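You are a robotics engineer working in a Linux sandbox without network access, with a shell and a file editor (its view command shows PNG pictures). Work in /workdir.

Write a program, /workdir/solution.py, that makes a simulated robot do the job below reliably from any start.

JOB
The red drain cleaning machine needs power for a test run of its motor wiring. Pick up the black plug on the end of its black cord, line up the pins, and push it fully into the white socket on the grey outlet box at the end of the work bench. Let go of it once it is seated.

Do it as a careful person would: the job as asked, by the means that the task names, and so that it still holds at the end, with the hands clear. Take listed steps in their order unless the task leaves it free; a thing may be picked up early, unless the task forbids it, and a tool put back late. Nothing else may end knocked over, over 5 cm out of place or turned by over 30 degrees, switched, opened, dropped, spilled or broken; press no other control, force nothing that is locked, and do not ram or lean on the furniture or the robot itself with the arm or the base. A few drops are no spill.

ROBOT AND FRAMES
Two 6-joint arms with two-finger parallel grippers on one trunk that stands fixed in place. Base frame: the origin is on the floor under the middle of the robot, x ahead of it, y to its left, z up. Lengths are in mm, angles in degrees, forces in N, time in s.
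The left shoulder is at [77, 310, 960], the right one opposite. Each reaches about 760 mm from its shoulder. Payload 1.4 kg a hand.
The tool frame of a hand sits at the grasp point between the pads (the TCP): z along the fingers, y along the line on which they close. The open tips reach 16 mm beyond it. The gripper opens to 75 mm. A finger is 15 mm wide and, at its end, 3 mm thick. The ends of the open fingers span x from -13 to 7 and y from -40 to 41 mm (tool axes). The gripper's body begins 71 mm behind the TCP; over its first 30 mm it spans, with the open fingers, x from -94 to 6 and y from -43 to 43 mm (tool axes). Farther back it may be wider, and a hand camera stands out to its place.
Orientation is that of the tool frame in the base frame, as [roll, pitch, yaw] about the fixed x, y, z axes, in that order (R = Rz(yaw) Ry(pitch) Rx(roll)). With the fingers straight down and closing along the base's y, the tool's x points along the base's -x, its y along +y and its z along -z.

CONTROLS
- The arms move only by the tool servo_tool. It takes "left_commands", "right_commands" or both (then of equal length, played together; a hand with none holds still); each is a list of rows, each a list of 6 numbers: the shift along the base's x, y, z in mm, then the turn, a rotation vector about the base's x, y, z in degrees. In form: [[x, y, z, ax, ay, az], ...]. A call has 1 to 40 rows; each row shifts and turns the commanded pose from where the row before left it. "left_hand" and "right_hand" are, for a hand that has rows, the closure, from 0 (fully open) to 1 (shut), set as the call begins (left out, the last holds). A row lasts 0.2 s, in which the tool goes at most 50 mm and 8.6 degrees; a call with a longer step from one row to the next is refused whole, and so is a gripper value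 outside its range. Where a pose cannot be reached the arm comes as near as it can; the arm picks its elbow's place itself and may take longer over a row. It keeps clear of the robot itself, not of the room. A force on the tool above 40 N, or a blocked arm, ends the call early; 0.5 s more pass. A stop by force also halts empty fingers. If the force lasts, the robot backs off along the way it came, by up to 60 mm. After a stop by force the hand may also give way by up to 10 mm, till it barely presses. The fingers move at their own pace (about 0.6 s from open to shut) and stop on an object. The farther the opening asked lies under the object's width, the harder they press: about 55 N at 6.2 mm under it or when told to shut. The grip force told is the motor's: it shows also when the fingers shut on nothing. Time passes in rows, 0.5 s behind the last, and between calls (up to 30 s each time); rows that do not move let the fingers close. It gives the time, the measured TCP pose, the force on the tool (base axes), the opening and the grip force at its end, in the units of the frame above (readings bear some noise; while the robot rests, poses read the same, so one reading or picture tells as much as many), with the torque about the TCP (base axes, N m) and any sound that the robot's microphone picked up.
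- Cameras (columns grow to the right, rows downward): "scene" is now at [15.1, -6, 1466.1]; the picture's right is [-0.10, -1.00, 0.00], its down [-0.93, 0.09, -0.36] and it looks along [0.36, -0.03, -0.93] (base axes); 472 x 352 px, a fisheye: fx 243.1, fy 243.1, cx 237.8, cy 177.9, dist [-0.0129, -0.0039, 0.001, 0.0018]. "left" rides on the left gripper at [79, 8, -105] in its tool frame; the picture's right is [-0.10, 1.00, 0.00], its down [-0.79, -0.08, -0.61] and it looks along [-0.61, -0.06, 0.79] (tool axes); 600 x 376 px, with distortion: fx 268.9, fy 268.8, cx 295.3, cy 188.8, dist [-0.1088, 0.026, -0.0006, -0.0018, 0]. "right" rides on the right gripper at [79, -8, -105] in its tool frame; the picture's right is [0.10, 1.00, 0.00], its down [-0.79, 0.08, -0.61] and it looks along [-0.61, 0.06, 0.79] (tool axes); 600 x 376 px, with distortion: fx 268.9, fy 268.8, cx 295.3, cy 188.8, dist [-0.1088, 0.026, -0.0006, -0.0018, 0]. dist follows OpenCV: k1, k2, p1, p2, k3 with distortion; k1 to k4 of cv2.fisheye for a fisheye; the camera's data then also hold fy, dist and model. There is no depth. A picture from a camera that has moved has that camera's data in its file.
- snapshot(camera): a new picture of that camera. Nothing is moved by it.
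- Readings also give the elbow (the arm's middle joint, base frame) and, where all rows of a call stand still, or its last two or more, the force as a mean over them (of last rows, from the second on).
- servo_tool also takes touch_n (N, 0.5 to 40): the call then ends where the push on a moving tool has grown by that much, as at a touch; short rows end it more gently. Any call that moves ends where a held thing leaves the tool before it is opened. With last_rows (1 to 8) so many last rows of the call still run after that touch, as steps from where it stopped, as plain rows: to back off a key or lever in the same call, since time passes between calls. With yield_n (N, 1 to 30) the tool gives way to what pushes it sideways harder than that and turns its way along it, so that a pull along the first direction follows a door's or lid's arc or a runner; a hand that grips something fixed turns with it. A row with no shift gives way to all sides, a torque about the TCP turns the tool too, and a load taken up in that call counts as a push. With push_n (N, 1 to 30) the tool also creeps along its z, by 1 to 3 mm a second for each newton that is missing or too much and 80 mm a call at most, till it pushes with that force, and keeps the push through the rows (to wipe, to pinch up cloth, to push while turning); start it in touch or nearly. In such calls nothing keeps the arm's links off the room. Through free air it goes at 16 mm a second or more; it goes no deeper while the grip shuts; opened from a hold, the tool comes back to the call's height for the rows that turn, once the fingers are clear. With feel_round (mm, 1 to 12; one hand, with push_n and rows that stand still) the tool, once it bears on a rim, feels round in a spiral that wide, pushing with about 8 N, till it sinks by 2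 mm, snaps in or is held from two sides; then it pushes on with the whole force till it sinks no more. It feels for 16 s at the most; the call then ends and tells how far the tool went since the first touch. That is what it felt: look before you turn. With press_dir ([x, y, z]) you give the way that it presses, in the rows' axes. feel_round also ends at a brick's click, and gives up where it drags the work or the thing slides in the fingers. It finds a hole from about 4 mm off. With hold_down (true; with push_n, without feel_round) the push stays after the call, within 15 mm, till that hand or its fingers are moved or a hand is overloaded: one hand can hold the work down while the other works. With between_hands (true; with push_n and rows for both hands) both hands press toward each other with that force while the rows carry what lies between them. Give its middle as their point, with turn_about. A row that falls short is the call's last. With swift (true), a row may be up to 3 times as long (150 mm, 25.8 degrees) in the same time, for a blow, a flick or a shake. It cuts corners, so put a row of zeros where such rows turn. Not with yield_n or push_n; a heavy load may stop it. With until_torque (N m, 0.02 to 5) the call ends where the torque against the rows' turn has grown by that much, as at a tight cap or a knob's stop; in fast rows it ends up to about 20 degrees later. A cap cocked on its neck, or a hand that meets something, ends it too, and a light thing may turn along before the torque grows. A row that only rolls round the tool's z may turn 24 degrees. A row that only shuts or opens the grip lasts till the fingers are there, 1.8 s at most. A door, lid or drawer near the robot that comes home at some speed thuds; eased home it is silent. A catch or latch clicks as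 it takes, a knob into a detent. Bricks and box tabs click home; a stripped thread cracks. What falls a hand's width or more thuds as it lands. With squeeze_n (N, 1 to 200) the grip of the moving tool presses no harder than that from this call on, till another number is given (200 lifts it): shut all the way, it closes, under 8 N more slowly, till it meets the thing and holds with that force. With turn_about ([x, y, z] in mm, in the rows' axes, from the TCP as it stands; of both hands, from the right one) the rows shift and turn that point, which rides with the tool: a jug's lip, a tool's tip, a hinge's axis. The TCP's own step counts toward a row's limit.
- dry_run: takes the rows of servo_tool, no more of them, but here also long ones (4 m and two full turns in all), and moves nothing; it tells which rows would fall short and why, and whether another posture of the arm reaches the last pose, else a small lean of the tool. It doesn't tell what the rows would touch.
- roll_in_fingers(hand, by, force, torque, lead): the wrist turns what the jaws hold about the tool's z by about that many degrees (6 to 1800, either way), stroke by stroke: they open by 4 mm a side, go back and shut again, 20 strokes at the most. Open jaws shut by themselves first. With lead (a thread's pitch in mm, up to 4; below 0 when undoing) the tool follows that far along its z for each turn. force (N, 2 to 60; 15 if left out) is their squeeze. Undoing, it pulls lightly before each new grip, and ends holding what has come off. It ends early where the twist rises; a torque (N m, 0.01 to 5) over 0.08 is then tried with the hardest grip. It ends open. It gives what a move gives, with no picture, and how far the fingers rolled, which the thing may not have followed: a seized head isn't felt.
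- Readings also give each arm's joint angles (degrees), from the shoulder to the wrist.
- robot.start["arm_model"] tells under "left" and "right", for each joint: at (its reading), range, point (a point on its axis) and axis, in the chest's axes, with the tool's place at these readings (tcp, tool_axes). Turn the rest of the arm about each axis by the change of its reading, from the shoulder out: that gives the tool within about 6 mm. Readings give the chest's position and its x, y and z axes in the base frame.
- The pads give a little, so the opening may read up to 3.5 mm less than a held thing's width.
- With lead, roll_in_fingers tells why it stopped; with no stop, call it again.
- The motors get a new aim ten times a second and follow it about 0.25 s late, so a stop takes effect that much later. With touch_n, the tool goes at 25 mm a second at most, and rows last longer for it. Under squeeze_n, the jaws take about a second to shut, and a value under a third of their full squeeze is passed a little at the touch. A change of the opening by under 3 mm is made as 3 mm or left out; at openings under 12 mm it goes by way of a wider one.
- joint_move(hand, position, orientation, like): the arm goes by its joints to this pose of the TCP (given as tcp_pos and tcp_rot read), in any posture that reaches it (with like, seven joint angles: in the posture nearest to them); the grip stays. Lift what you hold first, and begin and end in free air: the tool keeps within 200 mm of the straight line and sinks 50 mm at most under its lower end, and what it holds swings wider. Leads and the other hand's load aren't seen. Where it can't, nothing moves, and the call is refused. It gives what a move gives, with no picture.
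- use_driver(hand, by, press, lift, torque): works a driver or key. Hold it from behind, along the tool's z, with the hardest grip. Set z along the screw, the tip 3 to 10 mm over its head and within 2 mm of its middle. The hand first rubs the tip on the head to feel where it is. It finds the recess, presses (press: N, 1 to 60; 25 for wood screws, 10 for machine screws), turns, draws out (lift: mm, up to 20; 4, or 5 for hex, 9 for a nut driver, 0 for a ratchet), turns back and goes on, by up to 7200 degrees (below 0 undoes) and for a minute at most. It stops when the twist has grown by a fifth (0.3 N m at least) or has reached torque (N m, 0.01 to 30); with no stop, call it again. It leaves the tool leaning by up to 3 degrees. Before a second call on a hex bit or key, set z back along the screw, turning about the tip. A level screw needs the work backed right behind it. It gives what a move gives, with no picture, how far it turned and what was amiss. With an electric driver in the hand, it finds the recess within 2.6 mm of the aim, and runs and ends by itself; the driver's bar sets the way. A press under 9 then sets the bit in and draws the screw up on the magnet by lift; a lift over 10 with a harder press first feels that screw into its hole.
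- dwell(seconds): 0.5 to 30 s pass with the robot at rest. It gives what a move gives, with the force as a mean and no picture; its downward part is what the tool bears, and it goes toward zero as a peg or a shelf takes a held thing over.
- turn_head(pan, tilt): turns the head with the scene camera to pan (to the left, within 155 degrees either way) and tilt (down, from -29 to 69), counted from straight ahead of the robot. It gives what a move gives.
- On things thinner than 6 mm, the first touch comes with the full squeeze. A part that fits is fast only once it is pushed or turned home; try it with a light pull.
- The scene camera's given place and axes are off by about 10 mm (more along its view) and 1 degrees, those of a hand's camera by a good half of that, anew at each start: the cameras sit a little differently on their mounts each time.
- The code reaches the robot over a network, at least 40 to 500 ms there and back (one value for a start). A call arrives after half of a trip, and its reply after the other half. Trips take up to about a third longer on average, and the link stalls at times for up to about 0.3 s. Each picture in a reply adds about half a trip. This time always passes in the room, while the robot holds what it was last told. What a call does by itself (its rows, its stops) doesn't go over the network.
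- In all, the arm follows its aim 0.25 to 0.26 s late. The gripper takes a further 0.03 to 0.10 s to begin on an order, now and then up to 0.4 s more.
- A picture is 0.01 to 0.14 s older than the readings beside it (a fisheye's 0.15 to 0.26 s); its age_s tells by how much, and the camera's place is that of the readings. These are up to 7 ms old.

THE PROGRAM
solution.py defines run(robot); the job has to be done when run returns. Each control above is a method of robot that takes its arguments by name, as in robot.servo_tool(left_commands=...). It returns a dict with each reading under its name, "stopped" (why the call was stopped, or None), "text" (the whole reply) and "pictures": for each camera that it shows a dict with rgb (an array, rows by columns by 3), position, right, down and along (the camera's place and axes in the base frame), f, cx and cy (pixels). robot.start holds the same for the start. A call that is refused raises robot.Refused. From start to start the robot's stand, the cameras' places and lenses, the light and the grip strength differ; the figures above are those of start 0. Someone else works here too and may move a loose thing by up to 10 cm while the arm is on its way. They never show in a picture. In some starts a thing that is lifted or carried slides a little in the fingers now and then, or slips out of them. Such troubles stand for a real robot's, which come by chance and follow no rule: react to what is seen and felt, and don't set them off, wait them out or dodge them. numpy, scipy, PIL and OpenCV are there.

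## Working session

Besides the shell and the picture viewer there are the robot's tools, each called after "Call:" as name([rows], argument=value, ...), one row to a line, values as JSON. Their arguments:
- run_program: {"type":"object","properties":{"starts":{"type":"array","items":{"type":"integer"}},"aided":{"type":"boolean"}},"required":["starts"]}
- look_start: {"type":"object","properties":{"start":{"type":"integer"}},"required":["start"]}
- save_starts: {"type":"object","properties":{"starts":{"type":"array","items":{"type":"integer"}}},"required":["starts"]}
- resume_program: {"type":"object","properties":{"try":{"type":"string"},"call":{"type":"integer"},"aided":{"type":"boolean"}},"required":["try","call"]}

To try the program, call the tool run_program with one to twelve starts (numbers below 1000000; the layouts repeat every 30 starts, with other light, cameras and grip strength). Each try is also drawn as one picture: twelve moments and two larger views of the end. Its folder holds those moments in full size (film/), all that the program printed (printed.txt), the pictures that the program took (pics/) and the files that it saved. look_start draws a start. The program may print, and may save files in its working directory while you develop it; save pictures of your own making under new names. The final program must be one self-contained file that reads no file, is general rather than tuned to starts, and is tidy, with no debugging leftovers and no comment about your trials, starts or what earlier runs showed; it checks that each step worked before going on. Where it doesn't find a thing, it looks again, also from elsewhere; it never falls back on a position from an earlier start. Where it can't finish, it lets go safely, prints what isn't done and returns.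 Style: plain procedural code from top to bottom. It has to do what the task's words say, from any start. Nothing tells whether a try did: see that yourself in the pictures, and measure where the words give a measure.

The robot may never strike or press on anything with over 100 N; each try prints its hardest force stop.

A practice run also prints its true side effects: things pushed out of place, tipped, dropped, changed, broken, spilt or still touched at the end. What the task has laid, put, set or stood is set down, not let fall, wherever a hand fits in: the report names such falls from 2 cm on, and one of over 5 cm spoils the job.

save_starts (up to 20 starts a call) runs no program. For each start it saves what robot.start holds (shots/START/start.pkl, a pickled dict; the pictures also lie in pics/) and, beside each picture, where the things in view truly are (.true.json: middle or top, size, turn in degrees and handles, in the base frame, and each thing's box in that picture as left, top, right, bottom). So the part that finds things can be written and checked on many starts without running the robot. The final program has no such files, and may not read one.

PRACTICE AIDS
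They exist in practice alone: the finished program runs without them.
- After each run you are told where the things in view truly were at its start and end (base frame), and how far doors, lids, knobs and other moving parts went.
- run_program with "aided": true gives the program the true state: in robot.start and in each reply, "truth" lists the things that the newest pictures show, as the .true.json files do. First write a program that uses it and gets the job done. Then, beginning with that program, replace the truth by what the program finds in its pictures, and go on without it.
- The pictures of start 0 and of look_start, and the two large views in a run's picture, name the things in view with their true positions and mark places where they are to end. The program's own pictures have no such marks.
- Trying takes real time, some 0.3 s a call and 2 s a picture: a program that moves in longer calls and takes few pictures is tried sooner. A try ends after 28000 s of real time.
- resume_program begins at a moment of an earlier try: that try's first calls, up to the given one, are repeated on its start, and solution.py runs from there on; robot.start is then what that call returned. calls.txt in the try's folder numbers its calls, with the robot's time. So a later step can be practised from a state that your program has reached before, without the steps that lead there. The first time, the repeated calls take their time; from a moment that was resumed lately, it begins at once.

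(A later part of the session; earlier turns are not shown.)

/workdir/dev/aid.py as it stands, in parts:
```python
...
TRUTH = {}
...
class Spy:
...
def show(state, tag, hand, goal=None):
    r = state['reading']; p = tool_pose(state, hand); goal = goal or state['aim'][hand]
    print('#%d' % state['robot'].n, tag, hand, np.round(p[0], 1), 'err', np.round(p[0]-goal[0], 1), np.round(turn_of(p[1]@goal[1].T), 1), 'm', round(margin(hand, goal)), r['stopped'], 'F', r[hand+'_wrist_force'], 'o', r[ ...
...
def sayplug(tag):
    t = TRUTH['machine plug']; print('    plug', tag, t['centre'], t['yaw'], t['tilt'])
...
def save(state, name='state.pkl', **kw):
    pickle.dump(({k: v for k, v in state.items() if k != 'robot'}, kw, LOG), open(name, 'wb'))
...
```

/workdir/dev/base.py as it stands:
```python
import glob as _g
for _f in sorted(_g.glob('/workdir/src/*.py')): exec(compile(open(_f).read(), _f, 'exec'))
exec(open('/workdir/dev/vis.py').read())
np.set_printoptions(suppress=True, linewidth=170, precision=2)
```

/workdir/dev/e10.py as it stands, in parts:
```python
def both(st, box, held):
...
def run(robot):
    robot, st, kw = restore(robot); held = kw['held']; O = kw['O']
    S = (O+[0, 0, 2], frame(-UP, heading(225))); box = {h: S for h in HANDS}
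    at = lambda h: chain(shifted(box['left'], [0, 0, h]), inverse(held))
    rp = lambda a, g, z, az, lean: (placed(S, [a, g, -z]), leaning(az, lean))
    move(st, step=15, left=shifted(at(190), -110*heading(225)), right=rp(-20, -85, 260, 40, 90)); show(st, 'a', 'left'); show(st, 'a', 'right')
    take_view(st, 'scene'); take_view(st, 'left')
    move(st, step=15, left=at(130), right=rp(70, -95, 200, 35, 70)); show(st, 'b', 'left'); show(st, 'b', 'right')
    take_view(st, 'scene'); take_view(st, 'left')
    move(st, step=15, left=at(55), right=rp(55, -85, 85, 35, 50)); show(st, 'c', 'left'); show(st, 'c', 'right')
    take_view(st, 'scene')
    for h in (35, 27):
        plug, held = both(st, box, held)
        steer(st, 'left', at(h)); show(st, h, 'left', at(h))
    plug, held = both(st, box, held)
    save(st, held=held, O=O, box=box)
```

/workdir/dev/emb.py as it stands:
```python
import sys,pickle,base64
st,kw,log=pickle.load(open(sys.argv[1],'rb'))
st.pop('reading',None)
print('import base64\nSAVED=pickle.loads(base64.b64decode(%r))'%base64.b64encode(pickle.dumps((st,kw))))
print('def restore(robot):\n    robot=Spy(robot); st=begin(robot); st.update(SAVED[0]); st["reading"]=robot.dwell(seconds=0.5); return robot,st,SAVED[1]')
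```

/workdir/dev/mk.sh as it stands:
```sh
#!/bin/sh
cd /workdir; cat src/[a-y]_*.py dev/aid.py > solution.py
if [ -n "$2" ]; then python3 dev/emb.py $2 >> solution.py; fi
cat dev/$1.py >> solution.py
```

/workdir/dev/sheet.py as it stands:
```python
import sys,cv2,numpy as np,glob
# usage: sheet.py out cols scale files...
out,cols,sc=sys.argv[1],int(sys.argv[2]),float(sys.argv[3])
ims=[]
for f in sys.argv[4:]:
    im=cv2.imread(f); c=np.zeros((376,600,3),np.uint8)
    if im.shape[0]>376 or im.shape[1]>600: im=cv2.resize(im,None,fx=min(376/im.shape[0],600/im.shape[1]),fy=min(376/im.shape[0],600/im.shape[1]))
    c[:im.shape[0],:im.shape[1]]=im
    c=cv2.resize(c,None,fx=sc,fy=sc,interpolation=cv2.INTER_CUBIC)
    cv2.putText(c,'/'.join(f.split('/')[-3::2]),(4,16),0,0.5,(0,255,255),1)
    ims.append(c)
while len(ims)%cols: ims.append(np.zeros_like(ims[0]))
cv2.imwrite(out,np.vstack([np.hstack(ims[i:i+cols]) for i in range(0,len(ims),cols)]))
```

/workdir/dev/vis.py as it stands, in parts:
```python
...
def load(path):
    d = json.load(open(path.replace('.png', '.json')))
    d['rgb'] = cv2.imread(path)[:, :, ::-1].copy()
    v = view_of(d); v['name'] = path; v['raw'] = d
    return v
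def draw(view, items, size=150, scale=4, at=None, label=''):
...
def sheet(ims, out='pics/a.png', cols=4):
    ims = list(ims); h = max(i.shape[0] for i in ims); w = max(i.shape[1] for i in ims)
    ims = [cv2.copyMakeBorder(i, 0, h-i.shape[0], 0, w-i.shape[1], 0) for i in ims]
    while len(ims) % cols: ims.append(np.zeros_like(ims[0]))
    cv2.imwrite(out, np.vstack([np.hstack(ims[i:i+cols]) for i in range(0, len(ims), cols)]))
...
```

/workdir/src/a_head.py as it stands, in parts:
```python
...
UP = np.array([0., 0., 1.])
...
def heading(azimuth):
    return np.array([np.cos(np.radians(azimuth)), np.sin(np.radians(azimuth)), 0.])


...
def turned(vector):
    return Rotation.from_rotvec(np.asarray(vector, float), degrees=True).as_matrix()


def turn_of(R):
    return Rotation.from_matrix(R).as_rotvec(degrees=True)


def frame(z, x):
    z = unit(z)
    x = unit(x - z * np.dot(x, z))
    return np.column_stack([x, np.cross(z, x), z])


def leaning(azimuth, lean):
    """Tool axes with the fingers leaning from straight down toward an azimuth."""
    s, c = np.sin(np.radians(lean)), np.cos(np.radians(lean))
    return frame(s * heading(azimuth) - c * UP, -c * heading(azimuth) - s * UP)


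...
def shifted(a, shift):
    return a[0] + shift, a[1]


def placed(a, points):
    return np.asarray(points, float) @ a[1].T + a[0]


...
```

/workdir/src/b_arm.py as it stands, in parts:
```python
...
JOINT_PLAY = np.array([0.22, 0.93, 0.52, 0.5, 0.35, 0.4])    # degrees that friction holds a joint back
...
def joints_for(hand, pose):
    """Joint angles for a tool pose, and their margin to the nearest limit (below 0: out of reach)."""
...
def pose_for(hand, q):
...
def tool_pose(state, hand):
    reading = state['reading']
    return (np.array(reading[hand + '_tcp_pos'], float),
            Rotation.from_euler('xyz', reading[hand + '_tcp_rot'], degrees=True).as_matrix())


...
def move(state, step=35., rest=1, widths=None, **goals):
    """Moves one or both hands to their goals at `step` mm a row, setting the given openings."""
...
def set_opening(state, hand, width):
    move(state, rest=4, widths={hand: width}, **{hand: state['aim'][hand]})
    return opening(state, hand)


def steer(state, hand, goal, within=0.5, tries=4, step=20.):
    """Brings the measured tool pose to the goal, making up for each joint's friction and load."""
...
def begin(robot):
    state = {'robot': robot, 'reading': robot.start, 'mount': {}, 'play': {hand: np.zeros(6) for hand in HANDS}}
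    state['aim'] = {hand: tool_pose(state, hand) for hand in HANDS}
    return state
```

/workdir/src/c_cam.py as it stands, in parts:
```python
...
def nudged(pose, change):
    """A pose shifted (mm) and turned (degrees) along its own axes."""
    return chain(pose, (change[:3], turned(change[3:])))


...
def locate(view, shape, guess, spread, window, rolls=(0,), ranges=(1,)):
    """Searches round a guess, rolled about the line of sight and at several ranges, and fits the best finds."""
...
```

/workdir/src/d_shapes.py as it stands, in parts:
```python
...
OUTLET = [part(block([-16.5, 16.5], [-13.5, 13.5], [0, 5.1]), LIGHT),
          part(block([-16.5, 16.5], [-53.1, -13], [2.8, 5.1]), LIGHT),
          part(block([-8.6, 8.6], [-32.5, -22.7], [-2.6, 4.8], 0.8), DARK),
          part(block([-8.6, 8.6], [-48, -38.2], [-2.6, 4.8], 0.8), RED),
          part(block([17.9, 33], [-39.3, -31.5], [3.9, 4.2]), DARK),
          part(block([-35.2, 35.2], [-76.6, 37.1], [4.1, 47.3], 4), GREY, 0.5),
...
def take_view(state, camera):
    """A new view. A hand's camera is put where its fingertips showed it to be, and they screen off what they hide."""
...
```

View /workdir/pics/a.png

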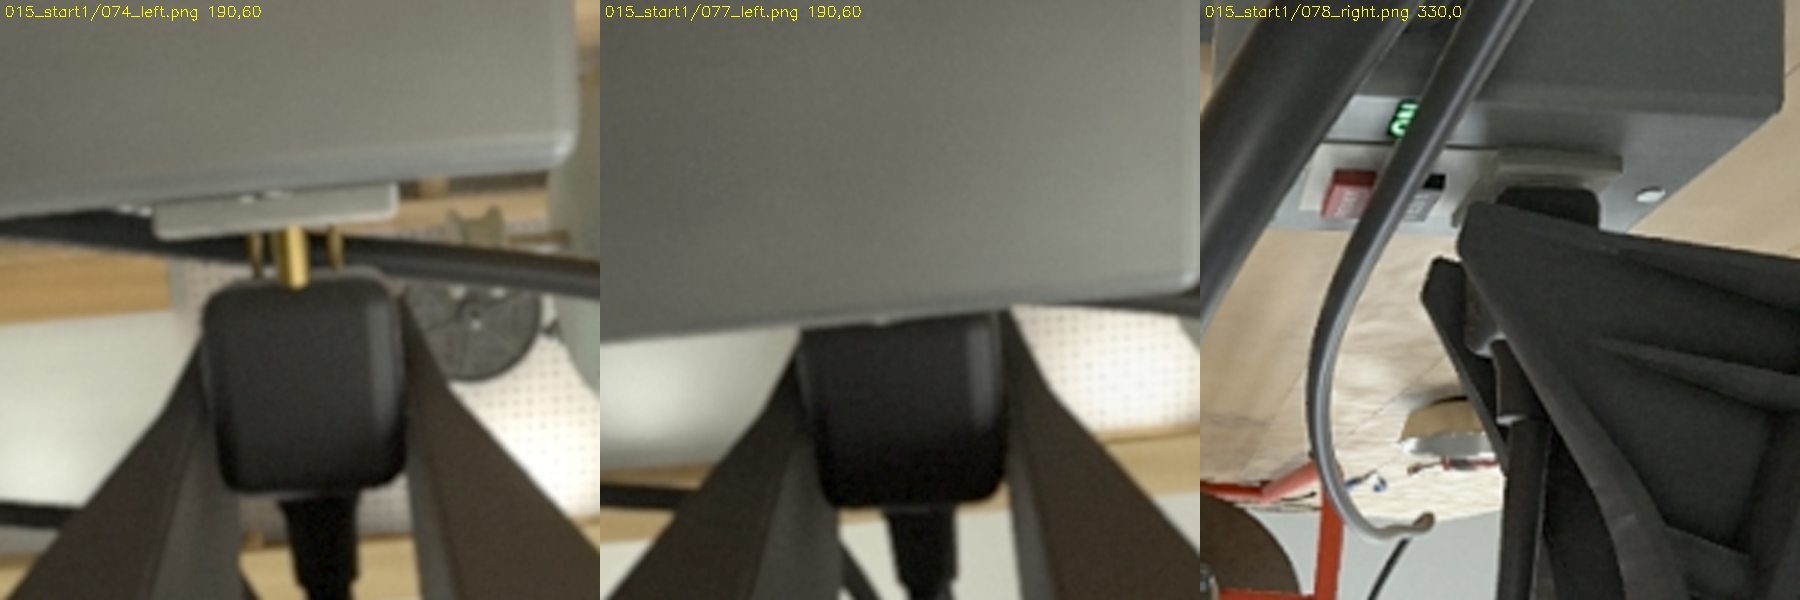

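```bash
cd /workdir; python3 - <<'EOF'
s=open('dev/e10.py').read()
head=s[:s.index("    move(st, step=15, left=shifted(at(190)")]
open('dev/e12.py','w').write(head+'''    move(st, step=15, left=shifted(at(190), -70*heading(225)+30*heading(135)), right=rp(25, 75, 260, 45, 90)); show(st, 'a', 'left'); show(st, 'a', 'right')
    take_view(st, 'scene'); take_view(st, 'left')
    move(st, step=15, left=at(110), right=rp(105, 70, 150, 45, 65)); show(st, 'b', 'left'); show(st, 'b', 'right')
    take_view(st, 'scene'); take_view(st, 'left')
    move(st, step=15, left=at(65), right=rp(110, 65, 55, 45, 42)); show(st, 'c', 'left'); show(st, 'c', 'right')
    take_view(st, 'scene')
    for h in (35, ):
        plug, held = both(st, box, held)
        steer(st, 'left', at(h)); show(st, h, 'left', at(h))
    plug, held = both(st, box, held)
    save(st, held=held, O=O, box=box)
''')
open('dev/e13.py','w').write(head+'''    set_opening(st, 'right', 45)
    move(st, step=20, right=nudged(st['aim']['right'], np.array([0, 0, -70., 0, 0, 0]))); take_view(st, 'scene'); take_view(st, 'left')
    move(st, right=rp(180, -60, 200, 45, 60))
    move(st, step=15, left=shifted(at(160), -70*heading(225)-20*heading(135))); show(st, 'a', 'left')
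    take_view(st, 'scene'); take_view(st, 'left')
    move(st, step=15, left=at(65), right=rp(100, -30, 100, 50, 25), widths={'right': 75}); show(st, 'c', 'left'); show(st, 'c', 'right')
    take_view(st, 'scene')
    for h in (35, ):
        plug, held = both(st, box, held)
        steer(st, 'left', at(h)); show(st, h, 'left', at(h))
    plug, held = both(st, box, held)
    save(st, held=held, O=O, box=box)
''')
EOF
dev/mk.sh e12 runs/013_start1/state.pkl
```

```text
(no output)
```

Call:
resume_program(try="013_start1", call=33, aided=true)

```text
start 1: the program ran to its end; ended at 60 s after 15 calls; force stops 0; side effects: mains plug is still touched; mains cord is still touched; picture: runs/016_start1/film.png
truly, at the start (base frame, mm): machine plug middle [535.0, 117.0, 772.0], turned 135.0 degrees; bench outlet middle [479.0, -94.0, 806.0], turned -135.0 degrees; outlet test button middle [499.0, -114.0, 808.0], slid to -0.0 (shut 0.0, open 2.0); outlet reset button middle [510.0, -125.0, 808.0], slid to -0.0 (shut 0.0, open 2.0); new motor box cover middle [695.0, -17.0, 862.0], turned -135.0 degrees
truly, at the end (base frame, mm): machine plug middle [478.0, -79.0, 858.0], turned -130.0 degrees; bench outlet middle [479.0, -94.0, 806.0], turned -135.0 degrees; outlet test button middle [499.0, -114.0, 808.0], slid to -0.0 (shut 0.0, open 2.0); outlet reset button middle [510.0, -125.0, 808.0], slid to -0.0 (shut 0.0, open 2.0); new motor cord locknut middle [674.0, -71.0, 859.0], turned to 0.0 degrees (shut 0.0, open 3.0); new motor box cover middle [695.0, -17.0, 862.0], turned -135.0 degrees; new motor pulley middle [679.0, -191.0, 835.0], turned to 0.0 degrees (shut 0.0, open 360.0); new motor direction switch middle [724.0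, -38.0, 909.0], turned to -0.0 degrees (shut -24.0, open 24.0); machine cord middle [630.0, 133.0, 916.0]; new motor hose barb middle [730.0, 8.0, 801.0], turned to -0.0 degrees (shut 0.0, open 3.0); new motor middle [758.0, -86.0, 838.0], turned -135.0 degrees; spanner middle [866.0, 46.0, 764.0], turned -51.0 degrees; steel parts dish middle [681.0, 307.0, 777.0], turned -145.0 degrees
truly, parts that move: outlet test button slides from 0 (shut) to 2 (open) mm: -0 at the start, -0 to -0 on the way, -0 at the end; outlet reset button slides from 0 (shut) to 2 (open) mm: -0 at the start, -0 to -0 on the way, -0 at the end; new motor direction switch turns from -24 (shut) to 24 (open) degrees: -0 at the start, -0 to -0 on the way, -0 at the end; new motor hose barb turns from 0 (shut) to 3 (open) degrees: -0 at the start, -0 to -0 on the way, -0 at the end; new motor reset button slides from 0 (shut) to 3 (open) mm: -0 at the start, -0 to -0 on the way, -0 at the end; new motor pulley turns from 0 (shut) to 360 (open) degrees: 0 at the start, 0 to 0 on the way, 0 at the end; new motor cord locknut turns from 0 (shut) to 3 (open) degrees: 0 at the start, 0 to 0 on the way, 0 at the end
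#2 a left [ 508.2  -21.6 1006.5] err [  0.8   3.3 -12.3] [0.5 1.9 1.1] m 61 None F [0.6, 2.2, -1.6] o 29.2
#2 a right [ 411.   -60.7 1059.7] err [ 2.7 -2.1 -8.3] [-0.5  2.  -1.2] m 33 None F [1.8, 0.9, -1.5] o 7.9
#5 b left [475.2 -89.4 927.6] err [ -4.    6.2 -11.2] [2.2 2.1 0.2] m 69 None F [0.1, 0.9, 0.0] o 29.2
#5 b right [ 366.8 -118.3  974.2] err [11.5  0.4 16.2] [ 1.  -3.3 -1.4] m 25 None F [4.0, 0.9, 2.7] o 7.9
#8 c left [468.  -79.4 859.2] err [-11.2  16.2 -34.6] [5.2 4.8 0.7] m 66 None F [0.8, 1.2, -0.3] o 29.2
#8 c right [ 378.3 -111.   892.7] err [23.  14.8 29.7] [ 4.9 -6.8  0.8] m 34 None F [-2.7, -2.5, 5.0] o 7.8
  box left 0.43 [ 473.  -104.1  825.8] [-70.5 164.4  -7.1]
  plug left 0.74 [-15.5  23.4 -14.5] [-10.5  -0.7   2.3]
  box right 0.69 [480.1 -95.6 804. ] [  66.4 -165.5    3. ]
  plug right 0.55 [-16.8  28.7 -15.9] [-12.3  -2.    0.9]
  joint 0.55 [-15.3  21.3 -14.8] [-9.6 -0.6  2.5]
    plug  [473.0, -66.0, 849.0] -134.0 12
#13 35 left [471.  -92.5 869. ] err [ -0.3  11.  -12.4] [2.2 1.9 0.9] m 59 stopped in row 2 (left hand): the arm was blocked; the commanded pose is now the measured one F [1.4, 2.1, 0.7] o 29.2
  box left 0.44 [ 470.1 -104.8  824.5] [-67.9 166.3  -9.8]
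  plug left 0.67 [ -9.7   4.5 -24.6] [-2.6 -2.  -3.3]
  box right 0.7 [481.9 -95.2 805.4] [  66.8 -166.1    2.6]
  plug right 0.51 [-11.1  13.4 -24.2] [-4.2 -0.8 -3. ]
  joint 0.48 [ -9.7   3.9 -24.6] [-2.7 -2.  -3.1]
    plug  [478.0, -79.0, 858.0] -130.0 5
```

```bash
cd /workdir; dev/mk.sh e13 runs/013_start1/state.pkl
```

```text
(no output)
```

Call:
resume_program(try="013_start1", call=33, aided=true)

```text
start 1: the program ran to its end; ended at 65 s after 19 calls; force stops 0; side effects: mains plug is still touched; mains cord is still touched; picture: runs/017_start1/film.png
truly, at the start (base frame, mm): machine plug middle [535.0, 117.0, 772.0], turned 135.0 degrees; bench outlet middle [479.0, -94.0, 806.0], turned -135.0 degrees; outlet test button middle [499.0, -114.0, 808.0], slid to -0.0 (shut 0.0, open 2.0); outlet reset button middle [510.0, -125.0, 808.0], slid to -0.0 (shut 0.0, open 2.0); new motor box cover middle [695.0, -17.0, 862.0], turned -135.0 degrees
truly, at the end (base frame, mm): machine plug middle [480.0, -94.0, 868.0], turned -132.0 degrees; bench outlet middle [479.0, -94.0, 806.0], turned -135.0 degrees; outlet test button middle [499.0, -114.0, 808.0], slid to -0.0 (shut 0.0, open 2.0); outlet reset button middle [510.0, -125.0, 808.0], slid to -0.0 (shut 0.0, open 2.0); new motor cord locknut middle [674.0, -71.0, 859.0], turned to 0.0 degrees (shut 0.0, open 3.0); new motor pulley middle [679.0, -191.0, 835.0], turned to 0.0 degrees (shut 0.0, open 360.0); new motor box cover middle [695.0, -17.0, 862.0], turned -135.0 degrees; new motor hose barb middle [730.0, 8.0, 801.0], turned to -0.0 degrees (shut 0.0, open 3.0); new motor middle [758.0, -86.0, 838.0], turned -135.0 degrees; machine cord middle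 [704.0, 205.0, 892.0]; spanner middle [866.0, 46.0, 764.0], turned -51.0 degrees
truly, parts that move: outlet test button slides from 0 (shut) to 2 (open) mm: -0 at the start, -0 to -0 on the way, -0 at the end; outlet reset button slides from 0 (shut) to 2 (open) mm: -0 at the start, -0 to -0 on the way, -0 at the end; new motor direction switch turns from -24 (shut) to 24 (open) degrees: -0 at the start, -0 to -0 on the way, -0 at the end; new motor hose barb turns from 0 (shut) to 3 (open) degrees: -0 at the start, -0 to -0 on the way, -0 at the end; new motor reset button slides from 0 (shut) to 3 (open) mm: -0 at the start, -0 to -0 on the way, -0 at the end; new motor pulley turns from 0 (shut) to 360 (open) degrees: 0 at the start, 0 to 0 on the way, 0 at the end; new motor cord locknut turns from 0 (shut) to 3 (open) degrees: 0 at the start, 0 to 0 on the way, 0 at the end
#7 a left [539.4 -55.  980.4] err [-3.4  5.2 -8.4] [0.8 1.7 0.6] m 47 None F [-4.3, 3.4, 0.6] o 29.2
#10 c left [483.7 -95.7 904.6] err [ 4.5 -0.1 10.8] [-0.9 -0.7  0.3] m 66 None F [0.3, 0.7, 2.7] o 29.2
#10 c right [ 429.  -188.   910.4] err [-0.5 -2.1  2.4] [ 0.2 -0.3  0.3] m 48 None F [-4.4, -2.0, -0.3] o 74.9
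  box left 0.5 [ 473.  -107.   822.9] [  69.2 -165.5    6.7]
  plug left 0.83 [-14.4  -3.  -60.3] [-2.2 -1.8  2.1]
  box right 0.72 [477.7 -97.2 802.9] [  70.1 -165.2    1.4]
  plug right 0.47 [-15.1   1.1 -61.7] [-0.8 -0.9 -4.8]
  joint 0.58 [-14.6  -0.9 -60.9] [-6.8 -1.9  2.7]
    plug  [490.0, -83.0, 894.0] -134.0 3
#17 35 left [ 472.  -107.   880.8] err [-0.9  0.4  1.2] [ 0.2 -0.2 -0.3] m 48 None F [2.6, -1.6, -0.1] o 29.2
  box left 0.43 [ 469.3 -104.2  823.6] [  69.4 -165.9    6.7]
  plug left 0.82 [  0.1  -9.  -34.6] [ 5.   0.3 -1.9]
  box right 0.77 [478.  -97.2 802.6] [  69.9 -165.4    1.8]
  plug right 0.32 [  0.9  -4.9 -36.6] [-2.6 -0.5  1.8]
  joint 0.53 [  0.2  -4.8 -34.8] [-1.3  0.4  1.2]
    plug  [480.0, -94.0, 868.0] -132.0 3
```

```bash
cd /workdir; python3 dev/sheet.py pics/a.png 4 0.8 $(ls runs/016_start1/pics/*.png | tail -n 6) $(ls runs/017_start1/pics/*.png | tail -n 6)
```

```text
(no output)
```

View /workdir/pics/a.png

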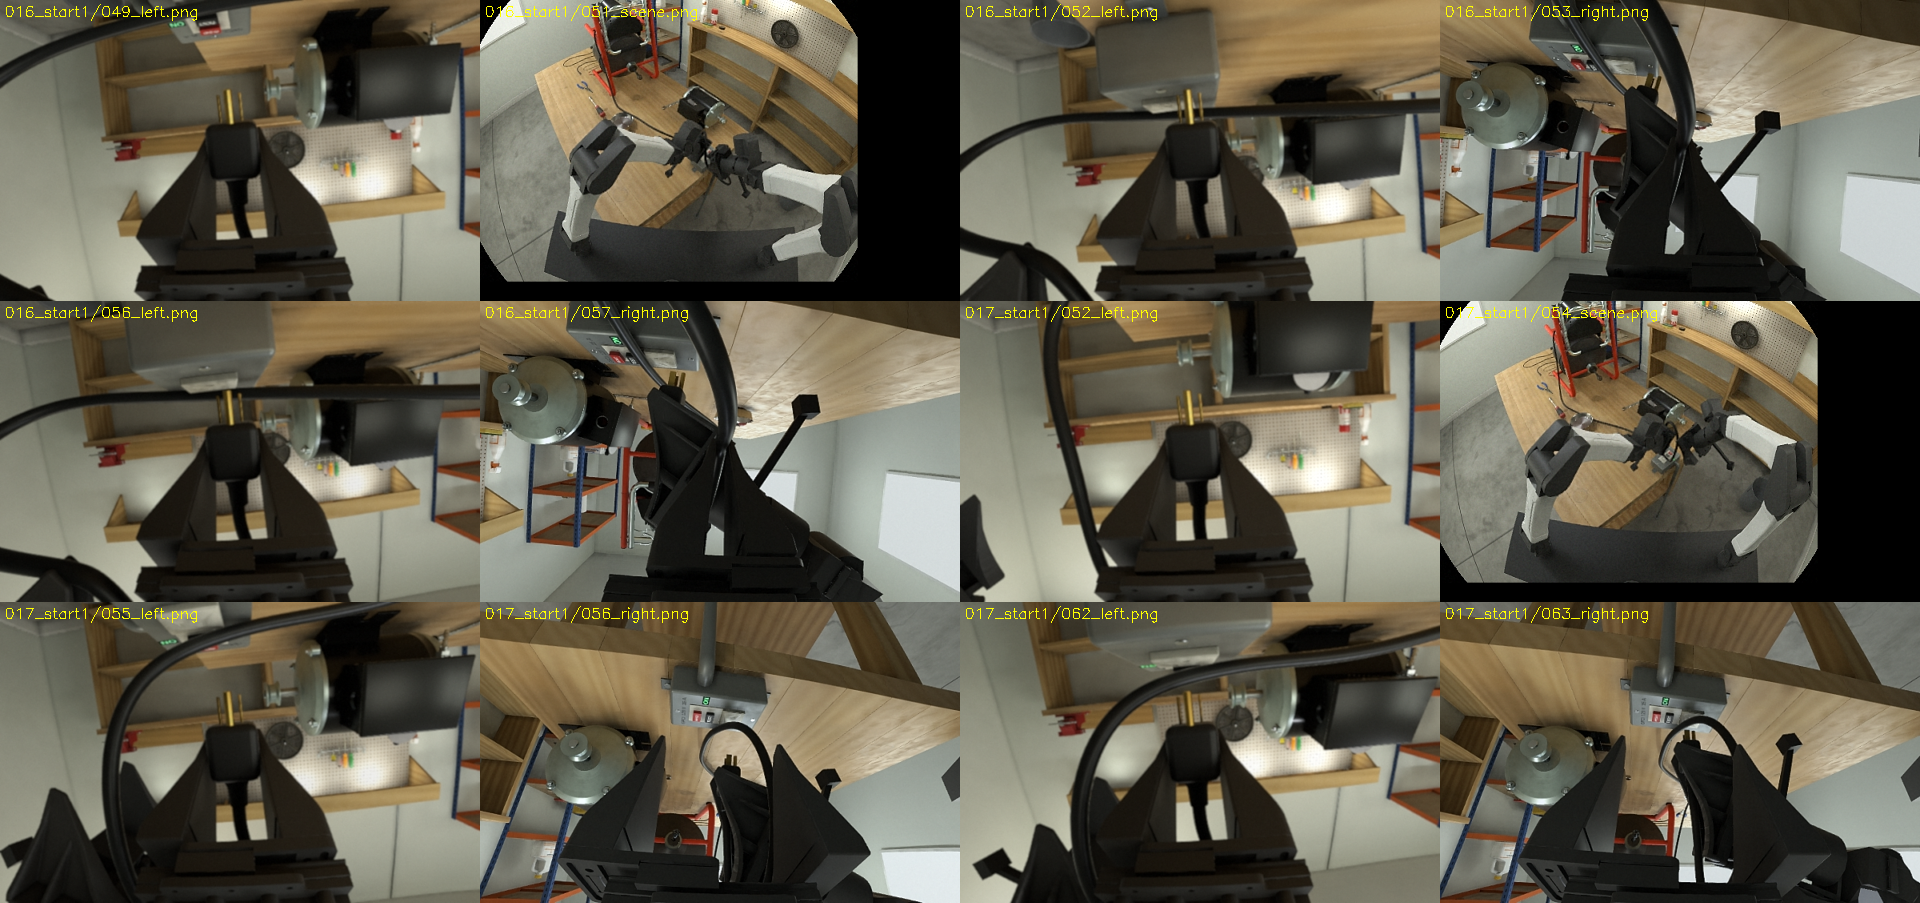

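```bash
cd /workdir; python3 - <<'EOF'
s=open('dev/e10.py').read()
head=s[:s.index("    move(st, step=15, left=shifted(at(190)")]
open('dev/e14.py','w').write(head+'''    rp = lambda a, g, z, az, lean, roll=0: (placed(S, [a, g, -z]), leaning(az, lean)@turned([0, 0, roll]))
    box['left'] = (np.array([470, -106, 824.]), S[1])
    move(st, step=15, left=shifted(at(180), -110*heading(225)), right=rp(-30, -100, 260, 45, 90)); show(st, 'a', 'left'); show(st, 'a', 'right')
    move(st, step=15, left=at(110), right=rp(10, -140, 170, 55, 75)); show(st, 'b', 'left'); show(st, 'b', 'right')
    for c in ((10, -140, 110, 60, 65), (20, -130, 80, 70, 55), (20, -120, 70, 70, 45, -25), (30, -100, 70, 50, 50, -55), (30, -100, 70, 50, 45, -85)):
        move(st, step=15, left=at(42), right=rp(*c)); show(st, c, 'left'); show(st, c, 'right')
        take_view(st, 'scene'); take_view(st, 'left'); take_view(st, 'right'); print(TRUTH['steel parts dish']['centre'], TRUTH['steel parts dish']['yaw']); sayplug('')
''')
EOF
dev/mk.sh e14 runs/013_start1/state.pkl
```

```text
(no output)
```

Call:
resume_program(try="013_start1", call=33, aided=true)

```text
start 1: the program ran to its end; ended at 63 s after 23 calls; force stops 0; side effects: mains plug is still touched; mains cord is still touched; mains plug does not stay where it was left; picture: runs/018_start1/film.png
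truly, at the start (base frame, mm): machine plug middle [535.0, 117.0, 772.0], turned 135.0 degrees; bench outlet middle [479.0, -94.0, 806.0], turned -135.0 degrees; outlet test button middle [499.0, -114.0, 808.0], slid to -0.0 (shut 0.0, open 2.0); outlet reset button middle [510.0, -125.0, 808.0], slid to -0.0 (shut 0.0, open 2.0); new motor box cover middle [695.0, -17.0, 862.0], turned -135.0 degrees
truly, at the end (base frame, mm): machine plug middle [484.0, -77.0, 866.0], turned -131.0 degrees; bench outlet middle [479.0, -94.0, 806.0], turned -135.0 degrees; outlet test button middle [499.0, -114.0, 808.0], slid to -0.0 (shut 0.0, open 2.0); outlet reset button middle [510.0, -125.0, 808.0], slid to -0.0 (shut 0.0, open 2.0); new motor pulley middle [679.0, -191.0, 835.0], turned to 0.0 degrees (shut 0.0, open 360.0); new motor cord locknut middle [674.0, -71.0, 859.0], turned to 0.0 degrees (shut 0.0, open 3.0); new motor box cover middle [695.0, -17.0, 862.0], turned -135.0 degrees; new motor blue wire terminal middle [710.0, -2.0, 829.0], turned -45.0 degrees; new motor direction switch middle [724.0, -38.0, 909.0], turned to -0.0 degrees (shut -24.0, open 24.0); new motor middle [758.0, -86.0, 838.0], turned -135.0 degrees; new motor hose barb middle [730.0, 8.0, 801.0], turned to -0.0 degrees (shut 0.0, open 3.0); machine cord middle [691.0, 107.0, 906.0]; spanner middle [866.0, 46.0, 764.0], turned -51.0 degrees; steel parts dish middle [686.0, 311.0, 777.0], turned -135.0 degrees
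truly, parts that move: outlet test button slides from 0 (shut) to 2 (open) mm: -0 at the start, -0 to -0 on the way, -0 at the end; outlet reset button slides from 0 (shut) to 2 (open) mm: -0 at the start, -0 to -0 on the way, -0 at the end; new motor direction switch turns from -24 (shut) to 24 (open) degrees: -0 at the start, -0 to -0 on the way, -0 at the end; new motor hose barb turns from 0 (shut) to 3 (open) degrees: -0 at the start, -0 to -0 on the way, -0 at the end; new motor reset button slides from 0 (shut) to 3 (open) mm: -0 at the start, -0 to -0 on the way, -0 at the end; new motor pulley turns from 0 (shut) to 360 (open) degrees: 0 at the start, 0 to 0 on the way, 0 at the end; new motor cord locknut turns from 0 (shut) to 3 (open) degrees: 0 at the start, 0 to 0 on the way, 0 at the end
#2 a left [ 550.9  -21.4 1021.4] err [ 3.   8.4 -3.4] [-0.1  0.8  2.1] m 44 None F [-0.2, 2.5, 0.1] o 29.2
#2 a right [ 562.8 -135.6 1065.3] err [-8.1  7.9 -2.7] [-0.1  0.9  2.4] m 49 None F [-4.4, 0.5, -2.5] o 7.8
#3 b left [482.2 -90.  949.4] err [12.  17.6 -5.4] [1.  0.9 4.1] m 65 None F [3.6, 2.4, 1.0] o 29.2
#3 b right [ 561.3 -191.6  985.7] err [-9.6  8.5  7.7] [ 1.3 -0.1  2.9] m 33 None F [-5.7, 0.5, 0.8] o 7.8
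#4 (10, -140, 110, 60, 65) left [482.1 -91.8 883.7] err [11.9 15.8 -3.1] [0.8 0.7 4.1] m 65 None F [2.1, 1.5, 1.7] o 29.2
#4 (10, -140, 110, 60, 65) right [ 566.2 -195.5  932.4] err [-4.7  4.6 14.4] [ 2.3 -0.9  2.2] m 35 None F [-7.2, -0.8, 1.8] o 7.8
[686.0, 311.0, 777.0] -135.0
    plug  [489.0, -77.0, 873.0] -130.0 6
#8 (20, -130, 80, 70, 55) left [481.9 -91.8 883.5] err [11.7 15.8 -3.3] [0.8 0.7 4.1] m 65 None F [2.6, 1.1, 0.3] o 29.2
#8 (20, -130, 80, 70, 55) right [ 558.1 -196.4  910. ] err [ 1.3  3.7 22. ] [ 2.9 -2.1  1.1] m 37 None F [-8.1, -0.1, 2.2] o 7.8
[686.0, 311.0, 777.0] -135.0
    plug  [489.0, -77.0, 873.0] -130.0 6
#12 (20, -120, 70, 70, 45, -25) left [479.2 -89.6 877.5] err [ 9.  18.  -9.3] [1.6 1.6 3.9] m 65 None F [2.0, 1.9, -0.3] o 29.2
#12 (20, -120, 70, 70, 45, -25) right [ 554.5 -187.3  892.6] err [ 4.8  5.7 14.6] [ 3.3 -1.1  0.7] m 35 None F [2.5, -0.9, 3.1] o 7.8
[686.0, 311.0, 777.0] -135.0
    plug  [486.0, -75.0, 867.0] -130.0 7
#16 (30, -100, 70, 50, 50, -55) left [478.8 -89.6 877. ] err [ 8.6 18.  -9.8] [1.6 1.6 3.9] m 65 None F [2.5, 2.3, -0.5] o 29.2
#16 (30, -100, 70, 50, 50, -55) right [ 535.3 -181.4  890.1] err [ 6.8  4.5 12.1] [ 2.5 -1.8  0.7] m 33 None F [2.9, -0.6, 3.1] o 7.9
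[686.0, 311.0, 777.0] -135.0
    plug  [486.0, -75.0, 867.0] -130.0 7
#20 (30, -100, 70, 50, 45, -85) left [477.3 -90.8 876.3] err [  7.1  16.8 -10.5] [1.8 1.6 3.7] m 65 None F [1.1, 2.0, -0.2] o 29.2
#20 (30, -100, 70, 50, 45, -85) right [ 535.4 -181.4  889.8] err [ 6.9  4.5 11.8] [ 2.5 -1.6  0.3] m 1 None F [2.3, -0.4, 1.6] o 8.0
[686.0, 311.0, 777.0] -135.0
    plug  [484.0, -76.0, 866.0] -131.0 7
```

```bash
cd /workdir; python3 dev/sheet.py pics/a.png 3 0.85 $(ls runs/018_start1/pics/*.png | tail -n 15)
```

```text
(no output)
```

View /workdir/pics/a.png

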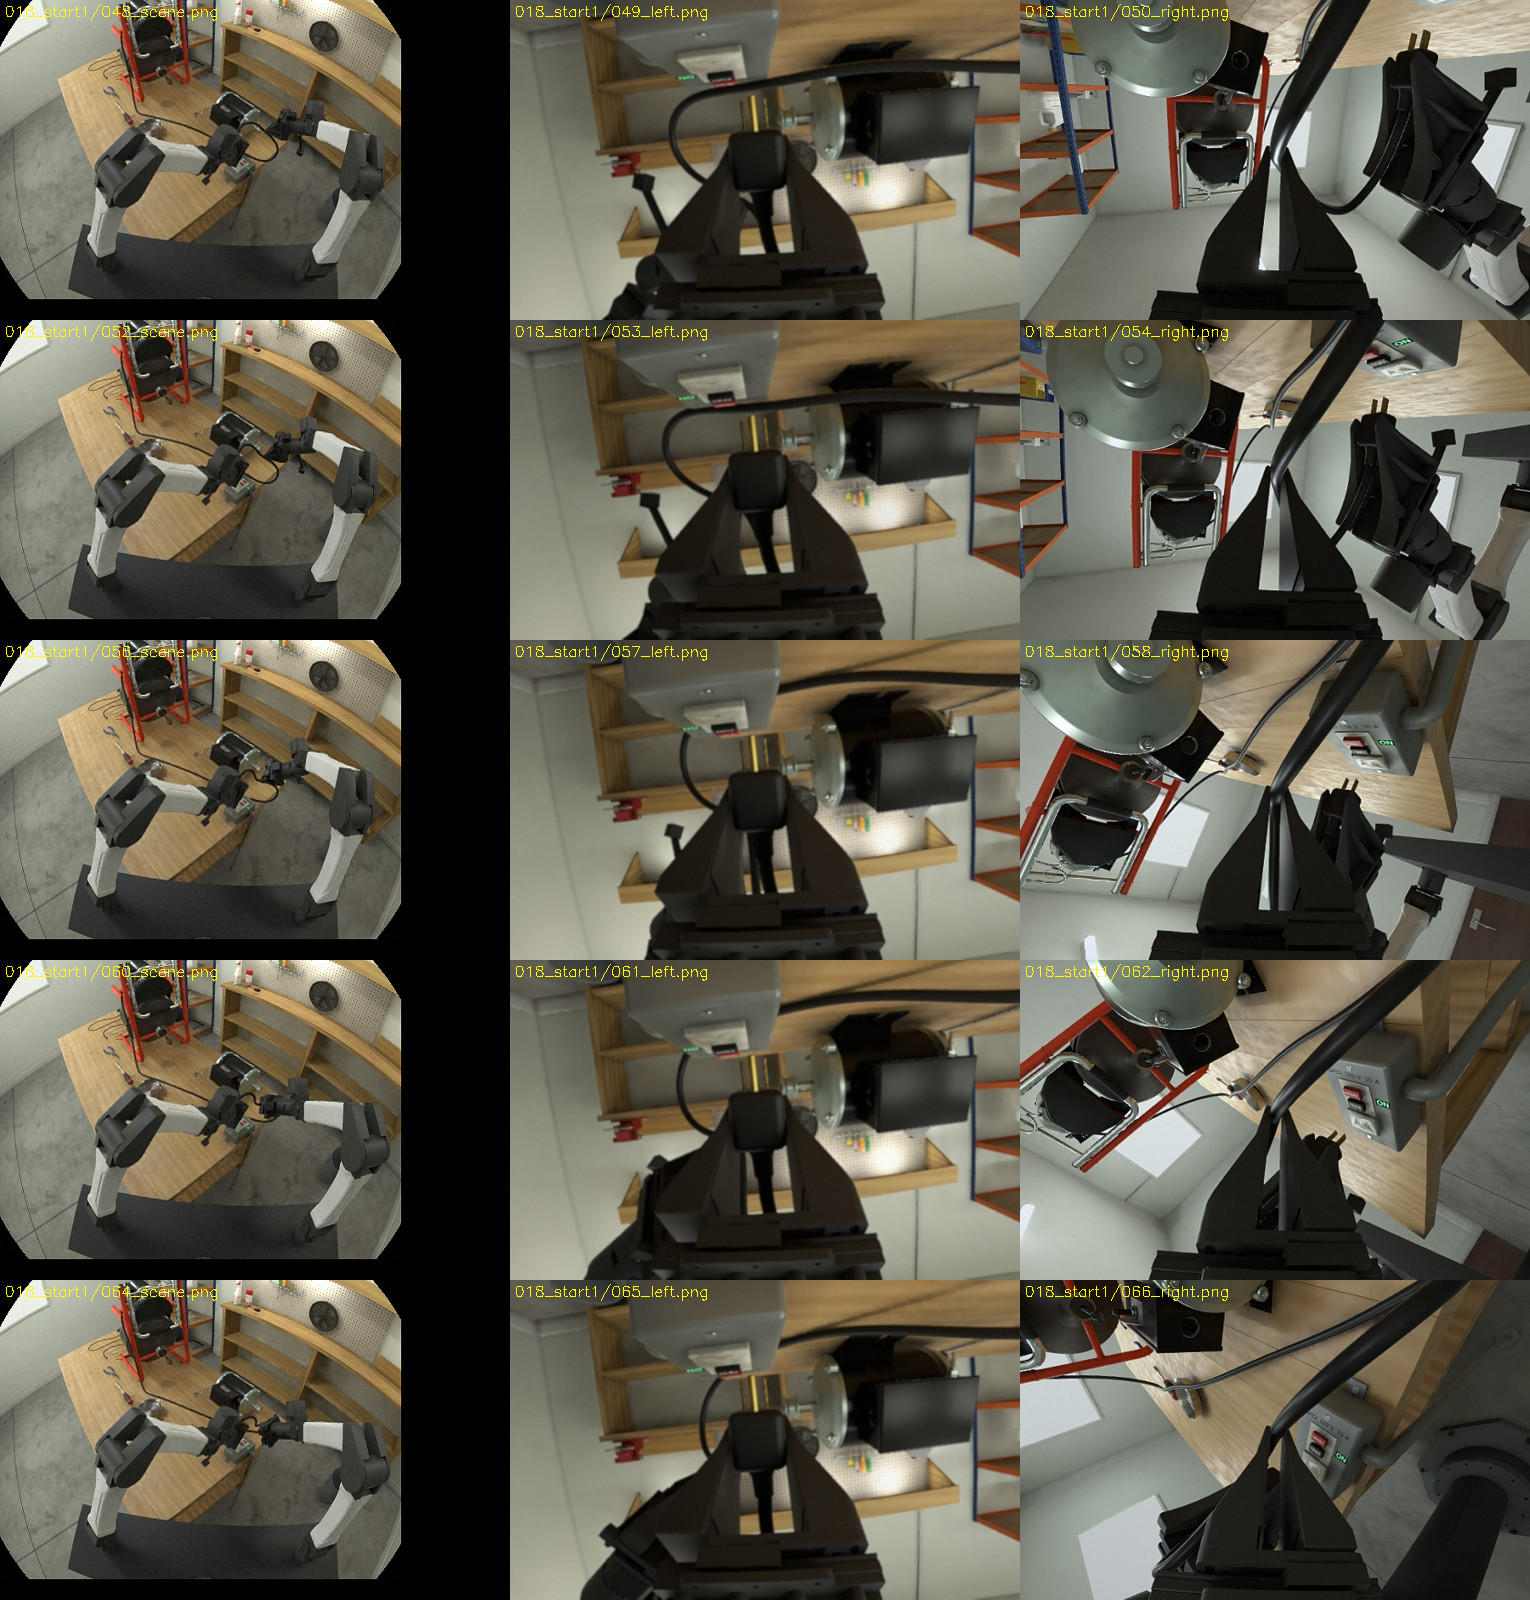

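```bash
cd /workdir; cat > dev/m4.py <<'EOF'
exec(open('dev/base.py').read())
S=(np.array([479,-94,808.]),frame(-UP,heading(225)))
L=(np.array([470,-105,824.]),S[1])
ims=[]
for f in ('018_start1/pics/057_left','018_start1/pics/058_right','018_start1/pics/062_right','018_start1/pics/054_right','014_start1/pics/065_left','014_start1/pics/051_left','017_start1/pics/062_left','017_start1/pics/063_right'):
    v=load('runs/%s.png'%f); 
    p,s=locate(v,OUTLET,S,[15,15,15,4,4,4],60,(-4,0,4),(0.85,0.9,0.95,1,1.05,1.1,1.15))
    print(f,round(s,2),p[0]-S[0],turn_of(p[1]@S[1].T))
    ims.append(draw(v,[(OUTLET,p)],None))
sheet(ims)
EOF
python3 dev/m4.py
```

```text
018_start1/pics/057_left 0.65 [ -5.57 -16.84  20.38] [-3.72 -1.62  0.4 ]
018_start1/pics/058_right 0.68 [-4.45  0.12 -3.43] [-2.08 -0.7  -0.18]
018_start1/pics/062_right 0.71 [-2.83  0.93 -3.4 ] [-1.87 -0.64 -0.83]
018_start1/pics/054_right 0.67 [-2.31  2.14 -3.39] [-1.78 -0.2   0.68]
014_start1/pics/065_left 0.44 [ -4.31 -17.88  20.23] [-3.12 -3.52 -0.64]
014_start1/pics/051_left 0.56 [ -5.01 -15.4   20.23] [-3.25 -1.95  0.43]
017_start1/pics/062_left 0.29 [16.89 16.02 19.62] [-11.62  -3.42   9.43]
017_start1/pics/063_right 0.77 [-0.56  2.54  0.73] [-1.42 -0.38  0.91]
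```

View /workdir/pics/a.png

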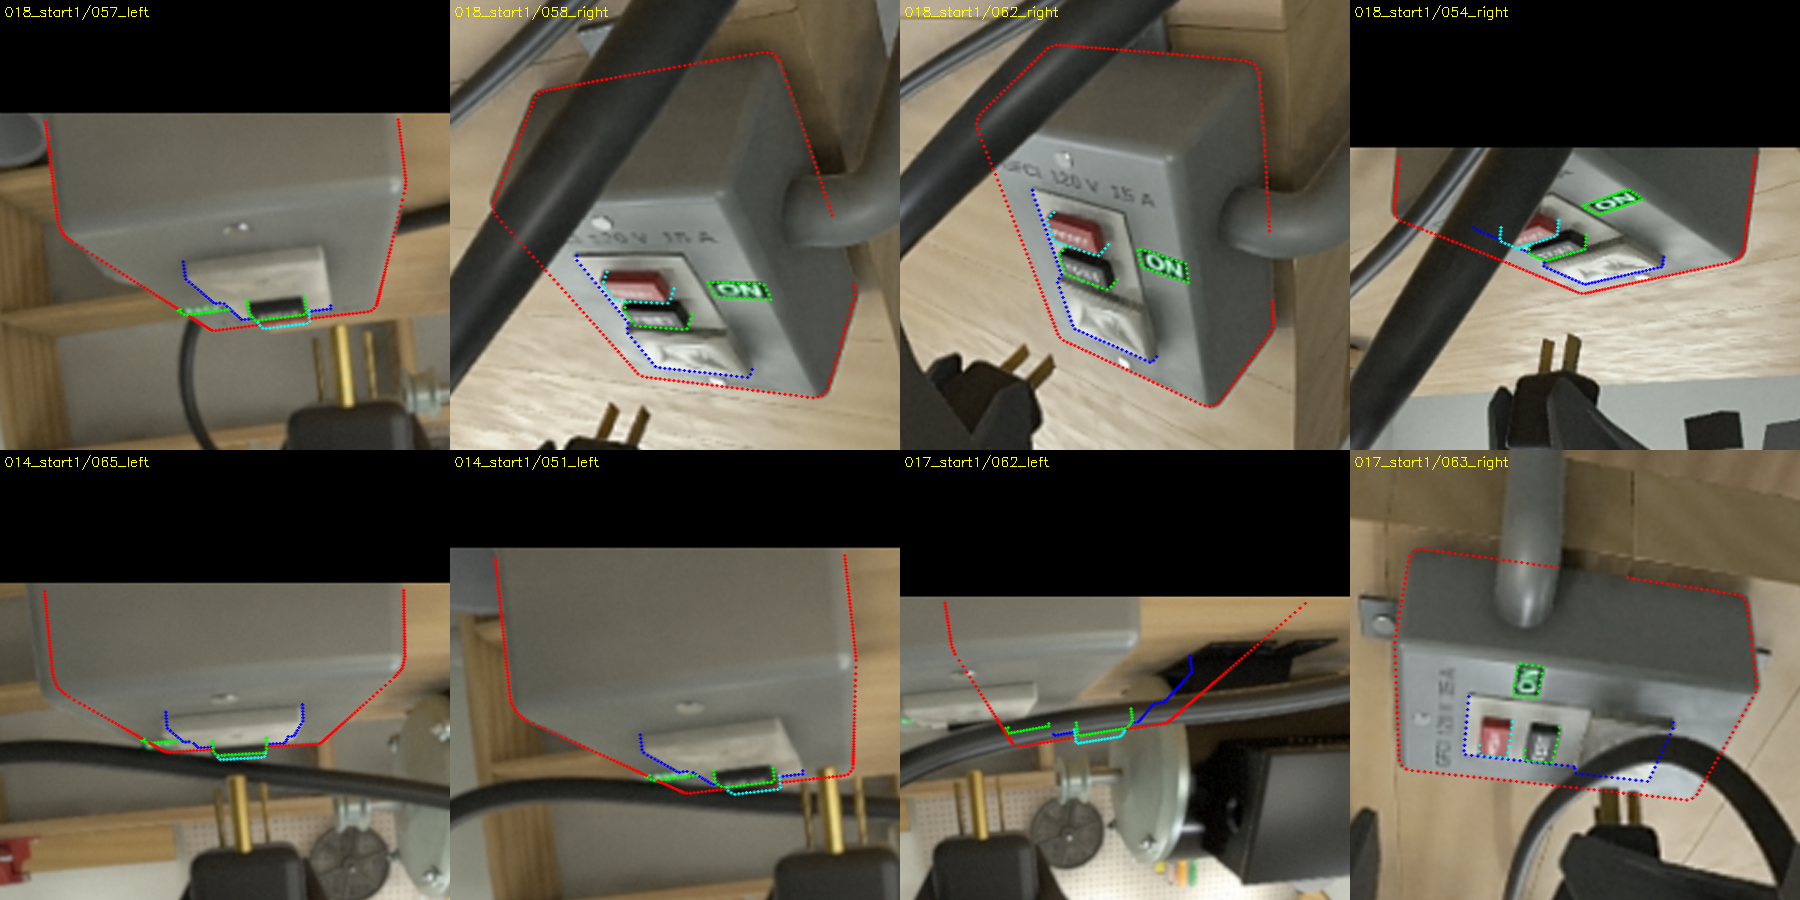

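```bash
cd /workdir; cat > dev/e15.py <<'EOF'
def run(robot):
    robot = Spy(robot); st = begin(robot)
    O = np.array(TRUTH['bench outlet']['centre'])
    g0 = (O+[0, 0, 90], leaning(-45, 64)); D = []
    move(st, left=shifted(g0, [-40, 40, 100]), right=(np.array([300, -400, 1000.]), leaning(0, 20))); move(st, left=g0)
    rng = np.random.default_rng(1); q0 = joints_for('left', g0)[0]
    for k in range(70):
        q = q0+rng.uniform(-1, 1, 6)*(JOINT_PLAY*1.5+0.3)
        keep = rng.random(6) < 0.3; q[keep] = joints_for('left', st['aim']['left'])[0][keep]
        move(st, step=(20, 4)[k % 2], left=pose_for('left', q))
        D.append((q, joints_for('left', tool_pose(st, 'left'))[0], st['reading']['left_joint angles']))
    pickle.dump(D, open('fr.pkl', 'wb'))
EOF
dev/mk.sh e15
```

```text
(no output)
```

Call:
run_program(starts=[4,7], aided=true)

```text
start 4: the program ran to its end; ended at 97 s after 72 calls; force stops 0; side effects: none; picture: runs/019_start4/film.png
truly, at the start (base frame, mm): machine plug middle [641.0, 82.0, 772.0], turned 135.0 degrees; bench outlet middle [585.0, -129.0, 806.0], turned -135.0 degrees; outlet test button middle [605.0, -149.0, 808.0], slid to -0.0 (shut 0.0, open 2.0); outlet reset button middle [616.0, -160.0, 808.0], slid to -0.0 (shut 0.0, open 2.0)
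truly, at the end (base frame, mm): machine plug middle [641.0, 82.0, 772.0], turned 135.0 degrees; bench outlet middle [585.0, -129.0, 806.0], turned -135.0 degrees; outlet test button middle [605.0, -149.0, 808.0], slid to -0.0 (shut 0.0, open 2.0); outlet reset button middle [616.0, -160.0, 808.0], slid to -0.0 (shut 0.0, open 2.0); new motor box cover middle [801.0, -52.0, 862.0], turned -135.0 degrees; new motor pulley middle [785.0, -226.0, 835.0], turned to 0.0 degrees (shut 0.0, open 360.0); new motor middle [865.0, -121.0, 838.0], turned -135.0 degrees; spanner middle [973.0, 11.0, 764.0], turned -51.0 degrees; machine cord middle [826.0, 236.0, 846.0]
truly, parts that move: outlet test button slides from 0 (shut) to 2 (open) mm: -0 at the start, -0 to -0 on the way, -0 at the end; outlet reset button slides from 0 (shut) to 2 (open) mm: -0 at the start, -0 to -0 on the way, -0 at the end; new motor pulley turns from 0 (shut) to 360 (open) degrees: 0 at the start, 0 to 0 on the way, 0 at the end

start 7: the program ran to its end; ended at 97 s after 72 calls; force stops 0; side effects: none; picture: runs/019_start7/film.png
truly, at the start (base frame, mm): machine plug middle [605.0, 118.0, 772.0], turned 135.0 degrees; bench outlet middle [549.0, -94.0, 806.0], turned -135.0 degrees; outlet test button middle [569.0, -114.0, 808.0], slid to -0.0 (shut 0.0, open 2.0); outlet reset button middle [581.0, -125.0, 808.0], slid to -0.0 (shut 0.0, open 2.0)
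truly, at the end (base frame, mm): machine plug middle [605.0, 118.0, 772.0], turned 135.0 degrees; bench outlet middle [549.0, -94.0, 806.0], turned -135.0 degrees; outlet test button middle [569.0, -114.0, 808.0], slid to -0.0 (shut 0.0, open 2.0); outlet reset button middle [581.0, -125.0, 808.0], slid to -0.0 (shut 0.0, open 2.0); new motor pulley middle [750.0, -190.0, 835.0], turned to 0.0 degrees (shut 0.0, open 360.0); new motor box cover middle [766.0, -17.0, 862.0], turned -135.0 degrees; new motor middle [829.0, -85.0, 838.0], turned -135.0 degrees
truly, parts that move: outlet test button slides from 0 (shut) to 2 (open) mm: -0 at the start, -0 to -0 on the way, -0 at the end; outlet reset button slides from 0 (shut) to 2 (open) mm: -0 at the start, -0 to -0 on the way, -0 at the end; new motor pulley turns from 0 (shut) to 360 (open) degrees: 0 at the start, 0 to 0 on the way, 0 at the end
```

```bash
cd /workdir; cat > dev/m5.py <<'EOF'
exec(open('dev/base.py').read())
W=280
im=np.full((2*W,6*W,3),255,np.uint8)
for r,f in enumerate(('019_start4','019_start7')):
    D=pickle.load(open('runs/%s/fr.pkl'%f,'rb')); c=np.array([d[0] for d in D]); m=np.array([d[1] for d in D])
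    for j in range(6):
        x=c[1:,j]-m[:-1,j]; y=m[1:,j]-m[:-1,j]; o=np.array([j*W+W//2,r*W+W//2]); k=50
        for t in range(-2,3):
            cv2.line(im,(o[0]+t*k,r*W+10),(o[0]+t*k,r*W+W-10),(200,200,200) if t else (0,0,0)); cv2.line(im,(j*W+10,o[1]+t*k),(j*W+W-10,o[1]+t*k),(200,200,200) if t else (0,0,0))
        for i,(a,b) in enumerate(zip(x,y)):
            if abs(a)<2.7: cv2.circle(im,(int(o[0]+a*k),int(o[1]-b*k)),2,(255,0,0) if i%2 else (0,0,255),-1)
cv2.imwrite('pics/a.png',im)
EOF
python3 dev/m5.py
```

```text
(no output)
```

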